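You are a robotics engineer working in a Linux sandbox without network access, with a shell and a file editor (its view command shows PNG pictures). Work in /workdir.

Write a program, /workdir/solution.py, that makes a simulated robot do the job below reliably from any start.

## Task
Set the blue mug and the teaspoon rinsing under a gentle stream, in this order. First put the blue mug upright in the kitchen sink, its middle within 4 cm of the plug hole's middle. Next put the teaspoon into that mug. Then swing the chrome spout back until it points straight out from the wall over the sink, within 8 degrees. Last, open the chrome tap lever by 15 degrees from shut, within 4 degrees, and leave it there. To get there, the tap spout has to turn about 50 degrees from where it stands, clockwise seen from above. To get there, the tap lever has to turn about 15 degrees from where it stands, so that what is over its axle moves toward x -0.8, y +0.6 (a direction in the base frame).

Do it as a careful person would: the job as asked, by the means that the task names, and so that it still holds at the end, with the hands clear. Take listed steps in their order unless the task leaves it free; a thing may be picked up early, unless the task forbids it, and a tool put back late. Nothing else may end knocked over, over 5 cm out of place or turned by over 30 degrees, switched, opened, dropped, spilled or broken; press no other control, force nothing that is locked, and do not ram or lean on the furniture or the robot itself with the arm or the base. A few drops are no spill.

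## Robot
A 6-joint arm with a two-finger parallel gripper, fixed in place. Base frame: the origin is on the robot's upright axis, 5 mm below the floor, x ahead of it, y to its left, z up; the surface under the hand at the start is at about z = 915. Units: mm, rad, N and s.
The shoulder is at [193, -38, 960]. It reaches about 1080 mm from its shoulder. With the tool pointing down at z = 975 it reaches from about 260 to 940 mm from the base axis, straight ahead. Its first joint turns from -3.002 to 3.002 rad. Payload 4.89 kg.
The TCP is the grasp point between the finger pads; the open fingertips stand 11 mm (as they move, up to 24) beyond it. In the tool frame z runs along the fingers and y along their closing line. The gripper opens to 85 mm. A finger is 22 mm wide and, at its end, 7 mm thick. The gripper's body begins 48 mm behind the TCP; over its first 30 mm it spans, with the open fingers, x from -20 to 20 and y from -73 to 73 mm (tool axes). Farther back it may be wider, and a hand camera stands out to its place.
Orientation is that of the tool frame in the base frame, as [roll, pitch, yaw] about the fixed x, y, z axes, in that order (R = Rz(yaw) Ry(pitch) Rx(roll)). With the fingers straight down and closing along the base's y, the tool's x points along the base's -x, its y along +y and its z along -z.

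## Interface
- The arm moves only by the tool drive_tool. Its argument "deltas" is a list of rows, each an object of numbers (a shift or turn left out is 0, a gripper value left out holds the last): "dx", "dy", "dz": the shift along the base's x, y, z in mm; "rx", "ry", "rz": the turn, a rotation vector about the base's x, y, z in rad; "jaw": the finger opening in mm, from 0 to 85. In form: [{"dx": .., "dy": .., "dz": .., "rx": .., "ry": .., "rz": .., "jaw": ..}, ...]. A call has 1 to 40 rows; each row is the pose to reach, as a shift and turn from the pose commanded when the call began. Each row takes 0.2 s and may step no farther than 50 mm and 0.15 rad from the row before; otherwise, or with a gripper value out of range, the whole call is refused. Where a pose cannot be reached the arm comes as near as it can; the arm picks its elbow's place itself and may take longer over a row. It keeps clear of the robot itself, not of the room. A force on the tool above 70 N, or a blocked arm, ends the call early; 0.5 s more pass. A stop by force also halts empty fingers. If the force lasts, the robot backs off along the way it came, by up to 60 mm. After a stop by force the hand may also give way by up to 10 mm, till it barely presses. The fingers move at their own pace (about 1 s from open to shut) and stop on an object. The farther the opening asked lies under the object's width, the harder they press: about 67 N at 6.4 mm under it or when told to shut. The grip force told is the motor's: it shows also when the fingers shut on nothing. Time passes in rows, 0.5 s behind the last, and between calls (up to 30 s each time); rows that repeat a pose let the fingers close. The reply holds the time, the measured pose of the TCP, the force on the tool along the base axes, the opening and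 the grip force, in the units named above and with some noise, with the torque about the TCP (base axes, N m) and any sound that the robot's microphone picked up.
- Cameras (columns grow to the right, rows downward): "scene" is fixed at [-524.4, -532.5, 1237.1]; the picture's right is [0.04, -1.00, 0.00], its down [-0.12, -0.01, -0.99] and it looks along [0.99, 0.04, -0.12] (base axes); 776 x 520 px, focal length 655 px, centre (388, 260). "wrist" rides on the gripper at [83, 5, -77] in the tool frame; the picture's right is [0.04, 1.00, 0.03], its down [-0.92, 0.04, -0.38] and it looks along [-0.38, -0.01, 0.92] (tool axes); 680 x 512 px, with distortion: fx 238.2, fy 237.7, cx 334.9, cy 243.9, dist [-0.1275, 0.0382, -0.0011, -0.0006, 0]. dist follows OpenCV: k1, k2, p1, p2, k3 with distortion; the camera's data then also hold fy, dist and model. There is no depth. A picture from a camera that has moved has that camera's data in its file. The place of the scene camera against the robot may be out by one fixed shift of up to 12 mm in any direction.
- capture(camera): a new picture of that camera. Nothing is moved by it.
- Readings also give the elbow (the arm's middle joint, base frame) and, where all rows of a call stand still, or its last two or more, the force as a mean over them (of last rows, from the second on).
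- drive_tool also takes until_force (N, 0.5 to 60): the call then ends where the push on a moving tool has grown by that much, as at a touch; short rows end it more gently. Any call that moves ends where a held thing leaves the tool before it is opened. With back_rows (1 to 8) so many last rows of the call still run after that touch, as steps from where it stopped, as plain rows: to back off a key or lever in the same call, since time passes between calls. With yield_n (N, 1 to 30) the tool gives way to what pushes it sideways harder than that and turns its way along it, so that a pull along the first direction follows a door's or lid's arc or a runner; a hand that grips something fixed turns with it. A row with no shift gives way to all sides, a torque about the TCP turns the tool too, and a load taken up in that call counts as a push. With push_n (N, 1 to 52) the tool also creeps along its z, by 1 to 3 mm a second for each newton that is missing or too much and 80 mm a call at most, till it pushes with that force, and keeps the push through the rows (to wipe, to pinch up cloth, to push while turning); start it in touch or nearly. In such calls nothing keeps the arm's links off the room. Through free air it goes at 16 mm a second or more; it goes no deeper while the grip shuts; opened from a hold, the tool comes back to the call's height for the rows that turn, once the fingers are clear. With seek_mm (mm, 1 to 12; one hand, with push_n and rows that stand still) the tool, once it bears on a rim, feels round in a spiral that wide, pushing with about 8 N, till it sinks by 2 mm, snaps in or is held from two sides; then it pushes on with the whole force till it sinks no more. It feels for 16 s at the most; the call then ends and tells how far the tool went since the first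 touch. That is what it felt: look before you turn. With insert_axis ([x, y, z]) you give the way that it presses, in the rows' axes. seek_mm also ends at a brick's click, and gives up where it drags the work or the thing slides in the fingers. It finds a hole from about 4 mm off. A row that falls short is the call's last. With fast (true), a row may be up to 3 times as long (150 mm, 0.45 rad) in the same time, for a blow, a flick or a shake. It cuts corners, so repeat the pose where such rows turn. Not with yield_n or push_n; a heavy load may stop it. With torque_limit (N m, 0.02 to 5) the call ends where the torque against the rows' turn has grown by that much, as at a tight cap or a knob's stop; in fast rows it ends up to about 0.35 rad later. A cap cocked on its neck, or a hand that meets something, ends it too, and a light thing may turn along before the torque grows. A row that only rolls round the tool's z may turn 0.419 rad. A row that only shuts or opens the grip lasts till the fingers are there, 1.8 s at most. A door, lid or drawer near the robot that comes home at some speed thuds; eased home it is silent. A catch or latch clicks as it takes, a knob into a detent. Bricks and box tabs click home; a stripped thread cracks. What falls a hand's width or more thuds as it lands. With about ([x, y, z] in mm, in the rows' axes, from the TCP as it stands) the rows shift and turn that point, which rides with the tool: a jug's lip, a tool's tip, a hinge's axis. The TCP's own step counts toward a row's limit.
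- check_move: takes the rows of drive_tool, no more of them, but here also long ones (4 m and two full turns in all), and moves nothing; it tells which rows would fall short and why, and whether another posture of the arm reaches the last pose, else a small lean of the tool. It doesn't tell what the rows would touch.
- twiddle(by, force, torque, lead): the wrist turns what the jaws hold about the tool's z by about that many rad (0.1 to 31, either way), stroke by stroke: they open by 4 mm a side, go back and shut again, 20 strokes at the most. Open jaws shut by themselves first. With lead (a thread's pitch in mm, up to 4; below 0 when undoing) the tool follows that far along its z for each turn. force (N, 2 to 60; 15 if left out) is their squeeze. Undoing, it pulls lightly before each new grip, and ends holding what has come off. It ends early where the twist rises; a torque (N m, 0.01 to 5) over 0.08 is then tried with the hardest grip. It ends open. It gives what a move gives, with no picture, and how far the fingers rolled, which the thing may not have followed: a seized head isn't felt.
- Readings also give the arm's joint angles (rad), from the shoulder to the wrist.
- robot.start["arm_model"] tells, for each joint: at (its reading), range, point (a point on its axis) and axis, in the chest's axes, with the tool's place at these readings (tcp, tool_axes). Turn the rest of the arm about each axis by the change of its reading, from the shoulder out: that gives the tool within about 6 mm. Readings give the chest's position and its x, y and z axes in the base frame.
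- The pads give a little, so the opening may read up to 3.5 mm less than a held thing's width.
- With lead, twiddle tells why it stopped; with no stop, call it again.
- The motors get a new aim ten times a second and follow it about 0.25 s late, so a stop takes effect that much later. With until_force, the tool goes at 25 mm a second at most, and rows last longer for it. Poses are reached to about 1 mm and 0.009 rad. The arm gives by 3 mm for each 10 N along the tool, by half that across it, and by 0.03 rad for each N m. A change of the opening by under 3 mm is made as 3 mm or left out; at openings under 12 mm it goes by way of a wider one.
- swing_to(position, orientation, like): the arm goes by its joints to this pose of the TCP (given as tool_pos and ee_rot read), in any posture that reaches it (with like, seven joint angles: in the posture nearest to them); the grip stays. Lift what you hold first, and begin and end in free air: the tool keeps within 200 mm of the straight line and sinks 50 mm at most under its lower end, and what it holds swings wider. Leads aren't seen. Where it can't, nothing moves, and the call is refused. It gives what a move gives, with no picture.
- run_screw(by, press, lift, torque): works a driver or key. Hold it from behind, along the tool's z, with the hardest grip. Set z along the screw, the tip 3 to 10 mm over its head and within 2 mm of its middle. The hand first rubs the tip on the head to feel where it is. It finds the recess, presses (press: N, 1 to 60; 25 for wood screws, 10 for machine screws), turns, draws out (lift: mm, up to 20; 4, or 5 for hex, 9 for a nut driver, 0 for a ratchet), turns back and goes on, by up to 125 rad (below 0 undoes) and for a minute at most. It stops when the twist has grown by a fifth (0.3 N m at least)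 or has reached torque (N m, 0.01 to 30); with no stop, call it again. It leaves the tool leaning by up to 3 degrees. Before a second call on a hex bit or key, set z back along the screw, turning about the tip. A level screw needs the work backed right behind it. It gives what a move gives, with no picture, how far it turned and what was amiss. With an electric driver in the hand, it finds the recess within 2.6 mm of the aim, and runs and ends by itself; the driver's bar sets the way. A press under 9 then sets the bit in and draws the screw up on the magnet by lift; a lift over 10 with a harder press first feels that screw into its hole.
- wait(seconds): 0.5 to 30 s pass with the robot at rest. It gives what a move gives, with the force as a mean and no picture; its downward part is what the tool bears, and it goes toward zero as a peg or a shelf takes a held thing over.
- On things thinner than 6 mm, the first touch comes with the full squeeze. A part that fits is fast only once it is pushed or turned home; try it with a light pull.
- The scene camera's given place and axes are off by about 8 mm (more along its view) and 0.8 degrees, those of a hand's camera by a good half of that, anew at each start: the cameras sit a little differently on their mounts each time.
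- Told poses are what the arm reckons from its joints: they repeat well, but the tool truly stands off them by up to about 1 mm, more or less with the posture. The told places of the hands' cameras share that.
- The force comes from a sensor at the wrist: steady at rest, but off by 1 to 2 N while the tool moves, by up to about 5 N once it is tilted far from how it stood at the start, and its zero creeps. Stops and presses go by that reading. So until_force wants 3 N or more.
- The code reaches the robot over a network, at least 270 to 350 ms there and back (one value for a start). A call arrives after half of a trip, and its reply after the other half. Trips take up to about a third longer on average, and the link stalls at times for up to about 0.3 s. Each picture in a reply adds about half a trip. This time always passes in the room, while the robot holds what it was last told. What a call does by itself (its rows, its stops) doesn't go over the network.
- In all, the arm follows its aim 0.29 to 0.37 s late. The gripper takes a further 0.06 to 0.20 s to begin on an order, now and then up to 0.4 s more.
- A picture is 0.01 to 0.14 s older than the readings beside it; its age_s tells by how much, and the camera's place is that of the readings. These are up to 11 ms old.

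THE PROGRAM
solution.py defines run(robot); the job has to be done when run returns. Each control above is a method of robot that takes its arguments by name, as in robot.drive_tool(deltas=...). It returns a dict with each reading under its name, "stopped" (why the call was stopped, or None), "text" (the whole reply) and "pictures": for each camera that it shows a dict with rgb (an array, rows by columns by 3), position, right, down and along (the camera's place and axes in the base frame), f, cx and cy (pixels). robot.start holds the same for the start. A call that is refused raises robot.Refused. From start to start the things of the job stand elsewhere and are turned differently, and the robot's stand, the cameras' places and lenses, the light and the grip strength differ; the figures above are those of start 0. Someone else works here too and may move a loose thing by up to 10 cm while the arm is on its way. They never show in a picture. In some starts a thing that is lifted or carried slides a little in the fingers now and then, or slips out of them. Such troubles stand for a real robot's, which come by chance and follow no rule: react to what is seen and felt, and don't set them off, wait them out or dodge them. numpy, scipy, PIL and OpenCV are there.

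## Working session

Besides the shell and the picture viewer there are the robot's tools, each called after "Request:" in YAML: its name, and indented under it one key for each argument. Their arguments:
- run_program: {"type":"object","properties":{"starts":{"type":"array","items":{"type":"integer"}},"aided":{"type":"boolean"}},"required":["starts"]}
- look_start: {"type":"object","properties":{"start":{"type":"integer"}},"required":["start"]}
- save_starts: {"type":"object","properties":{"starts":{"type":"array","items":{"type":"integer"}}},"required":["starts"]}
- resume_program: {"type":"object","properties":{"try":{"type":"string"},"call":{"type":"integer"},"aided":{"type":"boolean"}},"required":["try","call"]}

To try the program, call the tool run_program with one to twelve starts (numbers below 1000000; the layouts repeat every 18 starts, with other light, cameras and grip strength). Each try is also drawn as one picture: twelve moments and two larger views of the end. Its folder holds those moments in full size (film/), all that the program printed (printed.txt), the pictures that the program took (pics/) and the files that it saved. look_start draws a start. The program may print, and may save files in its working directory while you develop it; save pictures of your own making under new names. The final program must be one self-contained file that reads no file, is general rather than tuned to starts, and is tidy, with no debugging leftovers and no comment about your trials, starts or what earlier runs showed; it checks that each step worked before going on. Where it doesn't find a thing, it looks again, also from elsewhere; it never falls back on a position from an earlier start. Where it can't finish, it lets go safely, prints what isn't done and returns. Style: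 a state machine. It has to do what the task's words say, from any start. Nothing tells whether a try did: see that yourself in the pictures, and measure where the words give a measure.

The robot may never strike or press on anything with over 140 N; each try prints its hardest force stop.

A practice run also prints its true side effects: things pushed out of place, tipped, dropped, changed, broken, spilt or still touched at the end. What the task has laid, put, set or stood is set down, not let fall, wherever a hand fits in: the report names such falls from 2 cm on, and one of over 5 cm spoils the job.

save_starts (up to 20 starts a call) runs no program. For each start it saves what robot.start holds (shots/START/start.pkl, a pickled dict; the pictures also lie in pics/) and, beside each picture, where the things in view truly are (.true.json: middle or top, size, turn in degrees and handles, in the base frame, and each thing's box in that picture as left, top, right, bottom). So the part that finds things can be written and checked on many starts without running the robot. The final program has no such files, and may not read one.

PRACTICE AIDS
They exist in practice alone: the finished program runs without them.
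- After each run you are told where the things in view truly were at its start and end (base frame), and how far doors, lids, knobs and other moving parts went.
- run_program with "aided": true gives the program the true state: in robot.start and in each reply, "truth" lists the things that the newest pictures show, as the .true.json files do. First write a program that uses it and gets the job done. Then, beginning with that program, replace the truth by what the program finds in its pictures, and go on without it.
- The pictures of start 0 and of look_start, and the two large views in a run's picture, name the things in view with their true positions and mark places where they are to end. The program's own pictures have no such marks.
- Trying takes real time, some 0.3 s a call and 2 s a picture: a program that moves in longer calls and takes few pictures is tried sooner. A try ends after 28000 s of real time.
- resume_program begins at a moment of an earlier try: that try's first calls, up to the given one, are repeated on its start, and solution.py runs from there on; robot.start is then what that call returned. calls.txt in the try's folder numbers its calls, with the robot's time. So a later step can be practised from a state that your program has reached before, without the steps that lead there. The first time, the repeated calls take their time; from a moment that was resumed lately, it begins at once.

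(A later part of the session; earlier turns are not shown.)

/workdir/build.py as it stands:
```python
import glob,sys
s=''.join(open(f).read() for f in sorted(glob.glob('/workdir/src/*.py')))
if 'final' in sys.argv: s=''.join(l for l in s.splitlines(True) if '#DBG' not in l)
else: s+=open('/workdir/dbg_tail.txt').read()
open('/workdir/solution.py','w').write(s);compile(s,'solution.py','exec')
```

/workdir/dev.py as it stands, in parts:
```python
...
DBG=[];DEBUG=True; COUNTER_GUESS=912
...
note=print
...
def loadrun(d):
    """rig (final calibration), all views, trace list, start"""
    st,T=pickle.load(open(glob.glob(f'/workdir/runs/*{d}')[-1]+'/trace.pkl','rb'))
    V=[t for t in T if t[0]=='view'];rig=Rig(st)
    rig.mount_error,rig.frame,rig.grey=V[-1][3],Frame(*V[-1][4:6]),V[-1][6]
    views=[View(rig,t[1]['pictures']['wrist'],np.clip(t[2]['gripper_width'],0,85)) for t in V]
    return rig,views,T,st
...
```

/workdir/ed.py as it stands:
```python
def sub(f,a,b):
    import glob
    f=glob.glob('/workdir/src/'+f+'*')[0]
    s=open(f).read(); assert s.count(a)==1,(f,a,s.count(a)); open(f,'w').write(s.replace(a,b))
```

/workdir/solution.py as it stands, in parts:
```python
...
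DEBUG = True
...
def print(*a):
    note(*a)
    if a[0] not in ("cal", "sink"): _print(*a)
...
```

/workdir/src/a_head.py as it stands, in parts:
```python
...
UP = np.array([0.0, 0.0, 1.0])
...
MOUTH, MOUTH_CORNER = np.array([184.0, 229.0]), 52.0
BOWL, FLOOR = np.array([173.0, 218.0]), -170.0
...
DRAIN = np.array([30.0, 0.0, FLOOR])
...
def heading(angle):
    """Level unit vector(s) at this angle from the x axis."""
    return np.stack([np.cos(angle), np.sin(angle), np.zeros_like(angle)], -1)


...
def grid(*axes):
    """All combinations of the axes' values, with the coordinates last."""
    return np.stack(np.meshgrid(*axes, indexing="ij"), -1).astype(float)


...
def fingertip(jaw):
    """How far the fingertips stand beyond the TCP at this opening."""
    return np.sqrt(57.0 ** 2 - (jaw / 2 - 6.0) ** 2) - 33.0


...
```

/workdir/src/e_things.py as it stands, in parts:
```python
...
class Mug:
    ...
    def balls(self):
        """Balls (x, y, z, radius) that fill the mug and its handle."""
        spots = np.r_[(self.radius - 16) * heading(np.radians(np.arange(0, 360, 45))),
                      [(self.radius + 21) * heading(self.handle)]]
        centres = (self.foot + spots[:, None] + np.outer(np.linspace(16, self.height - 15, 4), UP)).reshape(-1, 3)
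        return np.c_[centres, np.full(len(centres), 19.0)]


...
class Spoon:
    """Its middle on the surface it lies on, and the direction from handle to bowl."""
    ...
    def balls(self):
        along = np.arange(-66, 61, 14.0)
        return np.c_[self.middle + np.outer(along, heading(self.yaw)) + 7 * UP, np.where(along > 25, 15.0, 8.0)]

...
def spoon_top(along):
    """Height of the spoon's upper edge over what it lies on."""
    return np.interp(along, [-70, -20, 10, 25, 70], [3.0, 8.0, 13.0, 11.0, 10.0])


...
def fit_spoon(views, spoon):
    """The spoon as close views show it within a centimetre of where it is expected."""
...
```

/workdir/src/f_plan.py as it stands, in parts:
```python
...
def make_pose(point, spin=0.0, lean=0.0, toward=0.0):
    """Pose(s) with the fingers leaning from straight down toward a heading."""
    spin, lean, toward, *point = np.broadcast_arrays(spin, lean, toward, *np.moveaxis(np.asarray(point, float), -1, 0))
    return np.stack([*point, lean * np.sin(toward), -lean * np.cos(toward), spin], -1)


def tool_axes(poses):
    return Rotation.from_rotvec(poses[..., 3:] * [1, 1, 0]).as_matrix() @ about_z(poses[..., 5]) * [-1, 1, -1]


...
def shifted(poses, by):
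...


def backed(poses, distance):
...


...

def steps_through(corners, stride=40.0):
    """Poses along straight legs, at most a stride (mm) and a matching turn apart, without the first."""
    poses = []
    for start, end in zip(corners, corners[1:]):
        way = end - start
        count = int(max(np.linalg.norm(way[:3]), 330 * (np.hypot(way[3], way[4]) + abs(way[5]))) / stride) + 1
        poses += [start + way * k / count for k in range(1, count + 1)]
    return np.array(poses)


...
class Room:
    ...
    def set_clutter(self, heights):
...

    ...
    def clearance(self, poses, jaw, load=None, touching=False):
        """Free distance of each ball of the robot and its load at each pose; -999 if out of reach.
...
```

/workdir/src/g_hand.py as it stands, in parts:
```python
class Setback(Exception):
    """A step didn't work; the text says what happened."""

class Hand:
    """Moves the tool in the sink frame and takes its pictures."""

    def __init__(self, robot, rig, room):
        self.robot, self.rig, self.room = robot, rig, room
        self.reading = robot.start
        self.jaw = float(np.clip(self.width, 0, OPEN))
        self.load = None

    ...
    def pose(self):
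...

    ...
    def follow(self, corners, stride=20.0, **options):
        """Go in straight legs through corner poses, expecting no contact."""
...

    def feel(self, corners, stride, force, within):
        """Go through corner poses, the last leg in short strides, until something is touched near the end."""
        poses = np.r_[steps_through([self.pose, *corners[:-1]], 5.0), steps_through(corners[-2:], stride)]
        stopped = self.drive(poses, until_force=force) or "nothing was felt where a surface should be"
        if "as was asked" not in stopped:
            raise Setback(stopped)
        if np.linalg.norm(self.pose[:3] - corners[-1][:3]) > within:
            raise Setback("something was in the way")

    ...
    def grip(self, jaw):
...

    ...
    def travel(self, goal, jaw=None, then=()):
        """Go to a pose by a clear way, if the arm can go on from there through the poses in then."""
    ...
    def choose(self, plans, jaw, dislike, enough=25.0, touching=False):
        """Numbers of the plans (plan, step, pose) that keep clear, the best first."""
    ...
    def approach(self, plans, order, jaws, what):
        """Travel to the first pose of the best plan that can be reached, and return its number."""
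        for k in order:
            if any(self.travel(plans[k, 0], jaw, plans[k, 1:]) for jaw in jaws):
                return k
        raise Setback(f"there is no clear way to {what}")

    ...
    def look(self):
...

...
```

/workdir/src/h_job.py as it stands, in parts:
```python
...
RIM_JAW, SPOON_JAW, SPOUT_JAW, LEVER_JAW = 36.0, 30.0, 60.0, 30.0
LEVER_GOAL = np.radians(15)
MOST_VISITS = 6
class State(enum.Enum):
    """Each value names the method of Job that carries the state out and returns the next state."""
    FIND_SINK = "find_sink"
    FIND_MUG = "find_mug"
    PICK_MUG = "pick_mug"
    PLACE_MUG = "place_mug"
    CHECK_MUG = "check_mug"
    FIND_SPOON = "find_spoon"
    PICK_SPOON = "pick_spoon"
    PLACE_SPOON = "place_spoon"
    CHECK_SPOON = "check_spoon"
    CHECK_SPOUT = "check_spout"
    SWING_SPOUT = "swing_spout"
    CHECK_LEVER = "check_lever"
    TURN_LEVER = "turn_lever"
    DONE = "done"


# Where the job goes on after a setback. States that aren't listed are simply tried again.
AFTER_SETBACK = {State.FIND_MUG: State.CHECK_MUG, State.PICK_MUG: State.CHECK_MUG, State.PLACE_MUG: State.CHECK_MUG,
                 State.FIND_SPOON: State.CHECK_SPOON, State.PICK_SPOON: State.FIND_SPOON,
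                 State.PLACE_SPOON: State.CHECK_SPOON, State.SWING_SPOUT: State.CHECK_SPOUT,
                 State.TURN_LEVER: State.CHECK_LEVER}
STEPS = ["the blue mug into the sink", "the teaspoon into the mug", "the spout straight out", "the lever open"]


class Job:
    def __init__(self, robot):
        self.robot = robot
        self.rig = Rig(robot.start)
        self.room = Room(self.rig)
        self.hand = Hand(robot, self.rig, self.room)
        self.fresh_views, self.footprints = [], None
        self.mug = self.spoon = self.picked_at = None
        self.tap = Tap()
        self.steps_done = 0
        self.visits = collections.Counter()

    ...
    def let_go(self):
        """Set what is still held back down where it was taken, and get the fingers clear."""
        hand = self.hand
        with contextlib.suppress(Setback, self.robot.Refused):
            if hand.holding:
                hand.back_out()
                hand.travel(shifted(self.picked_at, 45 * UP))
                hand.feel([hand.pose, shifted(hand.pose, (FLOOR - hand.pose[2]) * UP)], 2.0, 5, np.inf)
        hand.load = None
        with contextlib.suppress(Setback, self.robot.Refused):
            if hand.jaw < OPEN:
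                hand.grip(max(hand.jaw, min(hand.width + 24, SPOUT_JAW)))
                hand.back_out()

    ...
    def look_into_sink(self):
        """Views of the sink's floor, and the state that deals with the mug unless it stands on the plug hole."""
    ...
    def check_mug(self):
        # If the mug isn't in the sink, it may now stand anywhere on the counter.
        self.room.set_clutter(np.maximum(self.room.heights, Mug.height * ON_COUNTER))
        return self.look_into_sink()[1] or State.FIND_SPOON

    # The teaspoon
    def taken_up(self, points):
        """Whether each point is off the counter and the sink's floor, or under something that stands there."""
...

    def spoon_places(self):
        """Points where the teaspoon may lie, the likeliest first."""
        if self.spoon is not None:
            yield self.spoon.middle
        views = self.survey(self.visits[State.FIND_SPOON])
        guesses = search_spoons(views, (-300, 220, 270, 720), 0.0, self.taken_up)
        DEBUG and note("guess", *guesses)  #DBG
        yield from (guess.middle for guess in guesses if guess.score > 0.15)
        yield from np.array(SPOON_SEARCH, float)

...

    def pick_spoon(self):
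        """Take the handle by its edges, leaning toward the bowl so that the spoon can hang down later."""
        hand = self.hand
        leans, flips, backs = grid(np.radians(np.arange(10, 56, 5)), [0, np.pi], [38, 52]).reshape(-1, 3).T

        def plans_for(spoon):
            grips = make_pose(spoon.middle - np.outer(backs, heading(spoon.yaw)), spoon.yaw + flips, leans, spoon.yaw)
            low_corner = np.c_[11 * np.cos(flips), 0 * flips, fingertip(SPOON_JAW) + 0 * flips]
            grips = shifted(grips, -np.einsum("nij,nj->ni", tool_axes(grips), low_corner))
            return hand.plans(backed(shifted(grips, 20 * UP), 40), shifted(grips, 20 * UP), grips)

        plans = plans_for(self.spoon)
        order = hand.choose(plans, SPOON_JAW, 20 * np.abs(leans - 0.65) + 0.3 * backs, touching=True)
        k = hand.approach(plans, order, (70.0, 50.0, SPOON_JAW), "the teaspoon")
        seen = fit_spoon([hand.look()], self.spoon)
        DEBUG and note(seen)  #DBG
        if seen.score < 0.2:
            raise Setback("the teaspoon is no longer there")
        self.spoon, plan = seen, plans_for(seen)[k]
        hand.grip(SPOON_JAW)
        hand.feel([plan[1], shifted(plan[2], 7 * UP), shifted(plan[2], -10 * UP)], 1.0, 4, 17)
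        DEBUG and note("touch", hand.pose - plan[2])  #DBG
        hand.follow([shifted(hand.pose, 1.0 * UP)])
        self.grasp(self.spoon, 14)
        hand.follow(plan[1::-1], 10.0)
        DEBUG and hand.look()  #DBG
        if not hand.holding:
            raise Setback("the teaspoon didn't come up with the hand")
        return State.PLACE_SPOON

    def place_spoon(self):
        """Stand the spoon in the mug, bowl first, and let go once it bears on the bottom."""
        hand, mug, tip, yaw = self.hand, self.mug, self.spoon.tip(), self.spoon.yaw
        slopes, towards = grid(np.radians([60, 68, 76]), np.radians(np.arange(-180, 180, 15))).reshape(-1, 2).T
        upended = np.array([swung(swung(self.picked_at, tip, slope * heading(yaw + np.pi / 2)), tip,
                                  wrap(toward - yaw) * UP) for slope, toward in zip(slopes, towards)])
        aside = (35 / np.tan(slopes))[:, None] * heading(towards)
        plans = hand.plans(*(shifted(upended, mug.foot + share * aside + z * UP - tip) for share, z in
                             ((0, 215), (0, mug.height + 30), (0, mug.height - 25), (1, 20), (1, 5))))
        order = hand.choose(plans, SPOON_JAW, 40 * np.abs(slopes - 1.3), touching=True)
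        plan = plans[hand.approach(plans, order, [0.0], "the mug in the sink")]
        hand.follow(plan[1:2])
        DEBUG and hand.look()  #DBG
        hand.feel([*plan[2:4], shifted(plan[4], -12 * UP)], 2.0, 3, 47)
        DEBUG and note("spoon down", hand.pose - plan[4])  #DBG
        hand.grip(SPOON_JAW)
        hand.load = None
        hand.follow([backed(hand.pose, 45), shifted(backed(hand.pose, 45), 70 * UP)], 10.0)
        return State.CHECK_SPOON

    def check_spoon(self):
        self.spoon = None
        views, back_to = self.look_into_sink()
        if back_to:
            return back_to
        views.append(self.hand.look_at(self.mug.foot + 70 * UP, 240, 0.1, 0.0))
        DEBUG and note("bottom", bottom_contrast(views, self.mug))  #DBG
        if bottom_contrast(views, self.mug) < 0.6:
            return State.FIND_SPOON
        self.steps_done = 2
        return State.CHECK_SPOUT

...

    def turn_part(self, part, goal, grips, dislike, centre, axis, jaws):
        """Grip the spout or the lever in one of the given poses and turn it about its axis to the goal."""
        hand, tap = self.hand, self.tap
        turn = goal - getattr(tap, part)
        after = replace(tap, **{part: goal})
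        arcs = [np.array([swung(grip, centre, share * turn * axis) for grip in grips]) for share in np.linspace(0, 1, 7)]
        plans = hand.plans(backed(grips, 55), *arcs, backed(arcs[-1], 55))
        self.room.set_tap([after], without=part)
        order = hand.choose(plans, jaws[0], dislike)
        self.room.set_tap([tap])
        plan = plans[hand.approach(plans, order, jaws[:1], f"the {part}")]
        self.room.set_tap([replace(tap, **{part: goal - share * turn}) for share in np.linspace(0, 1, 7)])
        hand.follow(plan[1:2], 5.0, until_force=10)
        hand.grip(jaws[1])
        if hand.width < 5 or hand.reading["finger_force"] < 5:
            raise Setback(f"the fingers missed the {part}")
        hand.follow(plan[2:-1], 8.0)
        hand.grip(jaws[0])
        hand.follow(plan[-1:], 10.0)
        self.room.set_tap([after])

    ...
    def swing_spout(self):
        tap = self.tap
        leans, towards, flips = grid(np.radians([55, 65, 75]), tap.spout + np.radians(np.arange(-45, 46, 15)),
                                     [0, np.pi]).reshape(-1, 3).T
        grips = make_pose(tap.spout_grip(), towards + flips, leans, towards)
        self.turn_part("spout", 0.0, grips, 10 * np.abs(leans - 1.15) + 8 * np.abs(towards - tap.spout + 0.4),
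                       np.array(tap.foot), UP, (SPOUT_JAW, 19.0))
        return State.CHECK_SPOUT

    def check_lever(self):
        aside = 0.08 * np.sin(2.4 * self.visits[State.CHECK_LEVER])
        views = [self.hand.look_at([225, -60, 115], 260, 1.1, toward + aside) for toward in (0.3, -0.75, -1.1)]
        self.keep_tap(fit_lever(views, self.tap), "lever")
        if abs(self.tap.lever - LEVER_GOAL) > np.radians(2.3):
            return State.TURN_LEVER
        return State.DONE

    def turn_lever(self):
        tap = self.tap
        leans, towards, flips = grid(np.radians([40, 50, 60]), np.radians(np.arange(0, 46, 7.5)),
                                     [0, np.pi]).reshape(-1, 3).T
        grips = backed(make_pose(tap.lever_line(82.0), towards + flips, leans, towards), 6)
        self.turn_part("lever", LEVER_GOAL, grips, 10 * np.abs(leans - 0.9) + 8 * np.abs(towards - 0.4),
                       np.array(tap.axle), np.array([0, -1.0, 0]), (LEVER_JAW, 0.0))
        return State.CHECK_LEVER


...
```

```bash
cd /workdir && python3 - <<'E'
from ed import sub
sub('g','''class Hand:''','''class NoWay(Setback):
    """The hand can't get to where a step needs it."""


class Hand:''')
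sub('g','raise Setback(f"there is no clear way to {what}")','raise NoWay(f"there is no clear way to {what}")')
sub('f','''def steps_through(''','''def on_fingertips(points, lean, toward, flip, jaw):
    """Leaning poses with the fingertips' lowest edge at these points; flip is 0 or half a turn of spin."""
    poses = make_pose(points, toward + flip, lean, toward)
    axes = tool_axes(poses)
    return shifted(poses, -11 * np.cos(flip)[:, None] * axes[..., 0] - fingertip(jaw) * axes[..., 2])


def steps_through(''')
sub('h','''    PLACE_SPOON = "place_spoon"''','''    DRAG_SPOON = "drag_spoon"
    PLACE_SPOON = "place_spoon"''')
s=open('src/h_job.py').read()
i=s.index('AFTER_SETBACK = ');j=s.index('STEPS = ')
s=s[:i]+'''AFTER_SETBACK = {
    State.FIND_MUG: State.CHECK_MUG,
    State.PICK_MUG: State.CHECK_MUG,
    State.PLACE_MUG: State.CHECK_MUG,
    State.FIND_SPOON: State.CHECK_SPOON,
    State.PICK_SPOON: State.FIND_SPOON,
    State.DRAG_SPOON: State.FIND_SPOON,
    State.PLACE_SPOON: State.CHECK_SPOON,
    State.SWING_SPOUT: State.CHECK_SPOUT,
    State.TURN_LEVER: State.CHECK_LEVER,
}
'''+s[j:]
i=s.index('    def pick_spoon(self)');j=s.index('        seen = fit_spoon([hand.look()]')
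s=s[:i]+'''    def spoon_plans(self, spoon):
        """Ways to take the handle by its edges, leaning toward the bowl so that the spoon can hang down later."""
        leans, flips, backs = SPOON_GRIPS
        grips = on_fingertips(spoon.middle - np.outer(backs, heading(spoon.yaw)), leans, spoon.yaw, flips, SPOON_JAW)
        return self.hand.plans(backed(shifted(grips, 20 * UP), 40), shifted(grips, 20 * UP), grips)

    def pick_spoon(self):
        hand, plans = self.hand, self.spoon_plans(self.spoon)
        leans, _, backs = SPOON_GRIPS
        order = hand.choose(plans, SPOON_JAW, 20 * np.abs(leans - 0.65) + 0.3 * backs, touching=True)
        try:
            k = hand.approach(plans, order, (70.0, 50.0, SPOON_JAW), "the teaspoon")
        except NoWay:
            return State.DRAG_SPOON
'''+s[j:]
open('src/h_job.py','w').write(s)
sub('h','plans_for(seen)[k]','self.spoon_plans(seen)[k]')
sub('h','LEVER_GOAL = ','''# Grips on the teaspoon: the lean, the camera's side, and how far behind the spoon's middle.
SPOON_GRIPS = grid(np.radians(np.arange(10, 56, 5)), [0, np.pi], [34, 50]).reshape(-1, 3).T
LEVER_GOAL = ''')
sub('h','''    def place_spoon(self):''','''    def drag_spoon(self):
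        """Slide a spoon that can't be gripped where it lies to a freer spot, under the shut fingertips."""
        hand, spoon = self.hand, self.spoon

        def merit(way):
            length = np.linalg.norm(way)
            swept = spoon.balls()[:, :3] + np.linspace(0, 1 + 25 / length, 10)[:, None, None] * way
            if np.diff(self.taken_up(swept).sum(1)).max() > 0:
                return -np.inf
            grips = self.spoon_plans(replace(spoon, middle=spoon.middle + way))[:, -1]
            return min(self.room.clearance(grips, SPOON_JAW, touching=True).min(1).max(), 30) - 0.1 * length

        ways = np.multiply.outer([40, 70, 100], heading(np.radians(np.arange(0, 360, 20)))).reshape(-1, 3)
        way = max(ways, key=merit)
        DEBUG and note("drag", way, merit(way))  #DBG
        if merit(way) == -np.inf:
            raise NoWay("there is no room to slide the teaspoon")
        leans, towards, flips, alongs = grid(np.radians([5, 15, 30, 45]), np.radians(np.arange(0, 360, 20)),
                                             [0, np.pi], [-55, -25, 8]).reshape(-1, 4).T
        spots = spoon.middle + np.outer(alongs, heading(spoon.yaw)) + np.outer(spoon_top(alongs), UP)
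        presses = on_fingertips(spots, leans, towards, flips, 0.0)
        plans = hand.plans(backed(presses, 50), shifted(presses, 12 * UP), presses, shifted(presses, way / 2),
                           shifted(presses, way), backed(shifted(presses, way), 50))
        order = hand.choose(plans, 0.0, 10 * leans + 0.1 * np.abs(alongs - 8), touching=True)
        plan = plans[hand.approach(plans, order, [0.0], "the teaspoon")]
        hand.feel([plan[1], shifted(plan[2], -14 * UP)], 1.0, 4, 26)
        DEBUG and note("press", hand.pose - plan[2])  #DBG
        pressing = shifted(hand.pose, -2 * UP)
        hand.follow([pressing, shifted(pressing, way)], 5.0, until_force=25)
        hand.follow(plan[-1:], 10.0)
        self.spoon_hint = spoon.middle + way
        return State.FIND_SPOON

    def place_spoon(self):''')
sub('h','self.mug = self.spoon = self.picked_at = None','self.mug = self.spoon = self.spoon_hint = self.picked_at = None')
sub('h','''        if self.spoon is not None:
            yield self.spoon.middle
''','''        hint, self.spoon_hint = self.spoon_hint, None
        if hint is not None:
            yield hint
''')
sub('h','''    def check_spoon(self):
        self.spoon = None
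''','''    def check_spoon(self):
''')
sub('h','''ON_COUNTER))
        return self.look_into_sink()''','''ON_COUNTER))
        self.spoon_hint = None
        return self.look_into_sink()''')
sub('h','''        hand.load = None
        with contextlib''','''        hand.load = None
        self.spoon_hint = np.r_[hand.pose[:2], FLOOR * (np.abs(hand.pose[:2]) < MOUTH).all()]
        with contextlib''')
sub('h','''        hand.follow(plan[2:-1], 8.0)
''','''        hand.follow(plan[2:-1], 8.0)
        hand.catch_up(plan[-2], np.cross(np.sign(turn) * axis, plan[-2, :3] - centre), slack)
''')
sub('h','centre, axis, jaws):','centre, axis, jaws, slack):')
sub('h','(SPOUT_JAW, 19.0))','(SPOUT_JAW, 19.0), slack=6.0)')
sub('h','(LEVER_JAW, 0.0))','(LEVER_JAW, 0.0), slack=1.0)')
sub('g','''    def feel(self''','''    def catch_up(self, goal, direction, slack):
        """The arm gives under a load: push on in this direction until the tool lags by less than the slack."""
        direction = direction / np.linalg.norm(direction)
        for gain in (1.2, 2.0, 2.0):
            lag = (goal - self.pose)[:3] @ direction
            if lag < slack or np.linalg.norm(self.reading["force"]) > 50:
                return
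            self.follow([shifted(self.pose, gain * lag * direction)], 3.0)

    def feel(self''')
sub('h','for toward in (0.3, -0.75, -1.1)]','for toward in towards]')
sub('h','''        aside = 0.08 * np.sin(2.4 * self.visits[State.CHECK_LEVER])
''','''        aside = 0.08 * np.sin(2.4 * self.visits[State.CHECK_LEVER])
        towards = sorted((-1.1, -0.75, 0.3), reverse=bool(self.hand.pose[1] < 0))
''')
E
cp dbg_tail.txt dbg_plain.txt; sed -i '/^MOST_VISITS/d' dbg_plain.txt; cp dbg_plain.txt dbg_tail.txt; cat >> dbg_tail.txt <<'E'
# practice of the recoveries: misplace the mug once, lose the spoon over the sink once
_pm, _ps, _pk = Job.place_mug, Job.place_spoon, Job.pick_spoon
def _rng(self): return np.random.default_rng(int(self.robot.start["pictures"]["wrist"]["rgb"].sum()) % 100000)
def pm(self):
    r = _rng(self)
    if self.visits[State.PLACE_MUG] > 1 or r.uniform() > 0.4: return _pm(self)
    off = 60 * heading(r.uniform(0, 6.3)); DRAIN[:] += off
    try: return _pm(self)
    finally: DRAIN[:] -= off
def ps(self):
    if self.visits[State.PLACE_SPOON] > 1: return _ps(self)
    r = _rng(self); h = self.hand
    for _ in range(20):
        if h.travel(np.r_[r.uniform(-120, 100), r.uniform(100, 200), 70, h.pose[3:]]): break
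    h.grip(25.0); h.load = None
    raise Setback("practice drop")
Job.place_mug, Job.place_spoon = pm, ps
E
python3 build.py; cat > t_a.py <<'E'
from dev import *
rig,views,T,st=loadrun('008_start4')
class Rb:
    start=st
    def check_move(s,**k): return {'text':''}
    def drive_tool(s,deltas,**k): raise KeyboardInterrupt
job=Job(Rb());job.rig.frame=rig.frame;m=[t for t in T if t[0]=='map'][-1];job.room.set_clutter(m[1]);job.footprints=m[2]
job.room.mug=Mug(DRAIN)
for sp in (Spoon(np.array([92,383.,0]),.24),Spoon(np.array([0,195.,FLOOR]),.1),Spoon(np.array([-90,140.,FLOOR]),-1.2)):
    job.spoon=sp;t=time.time()
    try: job.drag_spoon()
    except KeyboardInterrupt: print('ok',time.time()-t)
E
python3 t_a.py
```

```text
drag [-37.59  13.68   0.  ] 26.0
choose 31 432 28.46554946899414 24.783409118652344 [-19.94 366.05  73.81   0.34  -0.4    0.7 ]
ok 0.1405019760131836
drag [ 35.   -60.62   0.  ] 20.47244856523787
choose 3 432 17.137037162440237 14.142034663035389 [ -3.53 108.23 -93.19   0.45  -0.26   1.05]
ok 0.21638989448547363
drag [ 35.   -60.62   0.  ] 20.606945639940818
choose 43 432 24.83996434331032 24.83996434331032 [-51.31  76.39 -82.97   0.09  -0.02   1.4 ]
ok 0.1922152042388916
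```

```bash
cd /workdir && ls && wc -l src/*.py && cat build.py && cat dbg_tail.txt && cat dbg_plain.txt
```

```text
build.py
common.py
dbg_plain.txt
dbg_tail.txt
dev.py
ed.py
mont.py
pics
runs
sh.sh
shots
solution.py
src
start0
survey_prog.py
t_a.py
t_lev.py
t_lev2.py
t_sink.py
t_st.py
t_th.py
v
   83 src/a_head.py
  152 src/b_view.py
   82 src/c_sink.py
   84 src/d_stereo.py
  299 src/e_things.py
  191 src/f_plan.py
  151 src/g_hand.py
  444 src/h_job.py
 1486 total
import glob,sys
s=''.join(open(f).read() for f in sorted(glob.glob('/workdir/src/*.py')))
if 'final' in sys.argv: s=''.join(l for l in s.splitlines(True) if '#DBG' not in l)
else: s+=open('/workdir/dbg_tail.txt').read()
open('/workdir/solution.py','w').write(s);compile(s,'solution.py','exec')


import pickle
DEBUG = True
DBG = collections.deque(maxlen=3)
TRACE = []
np.set_printoptions(precision=2, suppress=True, linewidth=200)
_print = print
def note(*a):
    with open("notes.txt", "a") as f:
        _print(*[round(float(x), 3) if isinstance(x, (float, np.floating)) else x for x in a], file=f)
def print(*a):
    note(*a)
    if a[0] not in ("cal", "sink"): _print(*a)
def _short(self): return type(self).__name__ + "(" + " ".join(f"{k}={np.round(np.array(v, float), 2)}" for k, v in vars(self).items()) + ")"
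Mug.__repr__ = Spoon.__repr__ = Tap.__repr__ = _short
def trace(*a): TRACE.append(a)
def trace_move(hand, part, options):
    r = hand.reading
    TRACE.append(("move", part, options, hand.jaw, r))
    if r["stopped"] or options or hand.load is not None or np.ptp(part, axis=0).max() == 0 or np.linalg.norm(r["force"]) > 8:
        note("  mv t", r["time"], len(part), hand.pose, "jaw", hand.jaw, r["gripper_width"], r["finger_force"], r["force"], r["stopped"] or "", r.get("sound", r.get("heard", "")))
def trace_view(hand, view):
    note("  view", sum(t[0] == "view" for t in TRACE), hand.pose)
    TRACE.append(("view", LAST[0], hand.reading, hand.rig.mount_error, hand.rig.frame.origin, hand.rig.frame.yaw, hand.rig.grey))
LAST = [None]
class Spy:
    def __init__(self, robot): self._r = robot
    def __getattr__(self, k): return getattr(self._r, k)
    def capture(self, **k):
        LAST[0] = self._r.capture(**k)
        return LAST[0]
_run = run
def run(robot):
    try: _run(Spy(robot))
    finally: pickle.dump((robot.start, TRACE), open("trace.pkl", "wb"))
# practice of the recoveries: misplace the mug once, lose the spoon over the sink once
_pm, _ps, _pk = Job.place_mug, Job.place_spoon, Job.pick_spoon
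def _rng(self): return np.random.default_rng(int(self.robot.start["pictures"]["wrist"]["rgb"].sum()) % 100000)
def pm(self):
    r = _rng(self)
    if self.visits[State.PLACE_MUG] > 1 or r.uniform() > 0.4: return _pm(self)
    off = 60 * heading(r.uniform(0, 6.3)); DRAIN[:] += off
    try: return _pm(self)
    finally: DRAIN[:] -= off
def ps(self):
    if self.visits[State.PLACE_SPOON] > 1: return _ps(self)
    r = _rng(self); h = self.hand
    for _ in range(20):
        if h.travel(np.r_[r.uniform(-120, 100), r.uniform(100, 200), 70, h.pose[3:]]): break
    h.grip(25.0); h.load = None
    raise Setback("practice drop")
Job.place_mug, Job.place_spoon = pm, ps


import pickle
DEBUG = True
DBG = collections.deque(maxlen=3)
TRACE = []
np.set_printoptions(precision=2, suppress=True, linewidth=200)
_print = print
def note(*a):
    with open("notes.txt", "a") as f:
        _print(*[round(float(x), 3) if isinstance(x, (float, np.floating)) else x for x in a], file=f)
def print(*a):
    note(*a)
    if a[0] not in ("cal", "sink"): _print(*a)
def _short(self): return type(self).__name__ + "(" + " ".join(f"{k}={np.round(np.array(v, float), 2)}" for k, v in vars(self).items()) + ")"
Mug.__repr__ = Spoon.__repr__ = Tap.__repr__ = _short
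def trace(*a): TRACE.append(a)
def trace_move(hand, part, options):
    r = hand.reading
    TRACE.append(("move", part, options, hand.jaw, r))
    if r["stopped"] or options or hand.load is not None or np.ptp(part, axis=0).max() == 0 or np.linalg.norm(r["force"]) > 8:
        note("  mv t", r["time"], len(part), hand.pose, "jaw", hand.jaw, r["gripper_width"], r["finger_force"], r["force"], r["stopped"] or "", r.get("sound", r.get("heard", "")))
def trace_view(hand, view):
    note("  view", sum(t[0] == "view" for t in TRACE), hand.pose)
    TRACE.append(("view", LAST[0], hand.reading, hand.rig.mount_error, hand.rig.frame.origin, hand.rig.frame.yaw, hand.rig.grey))
LAST = [None]
class Spy:
    def __init__(self, robot): self._r = robot
    def __getattr__(self, k): return getattr(self._r, k)
    def capture(self, **k):
        LAST[0] = self._r.capture(**k)
        return LAST[0]
_run = run
def run(robot):
    try: _run(Spy(robot))
    finally: pickle.dump((robot.start, TRACE), open("trace.pkl", "wb"))
```

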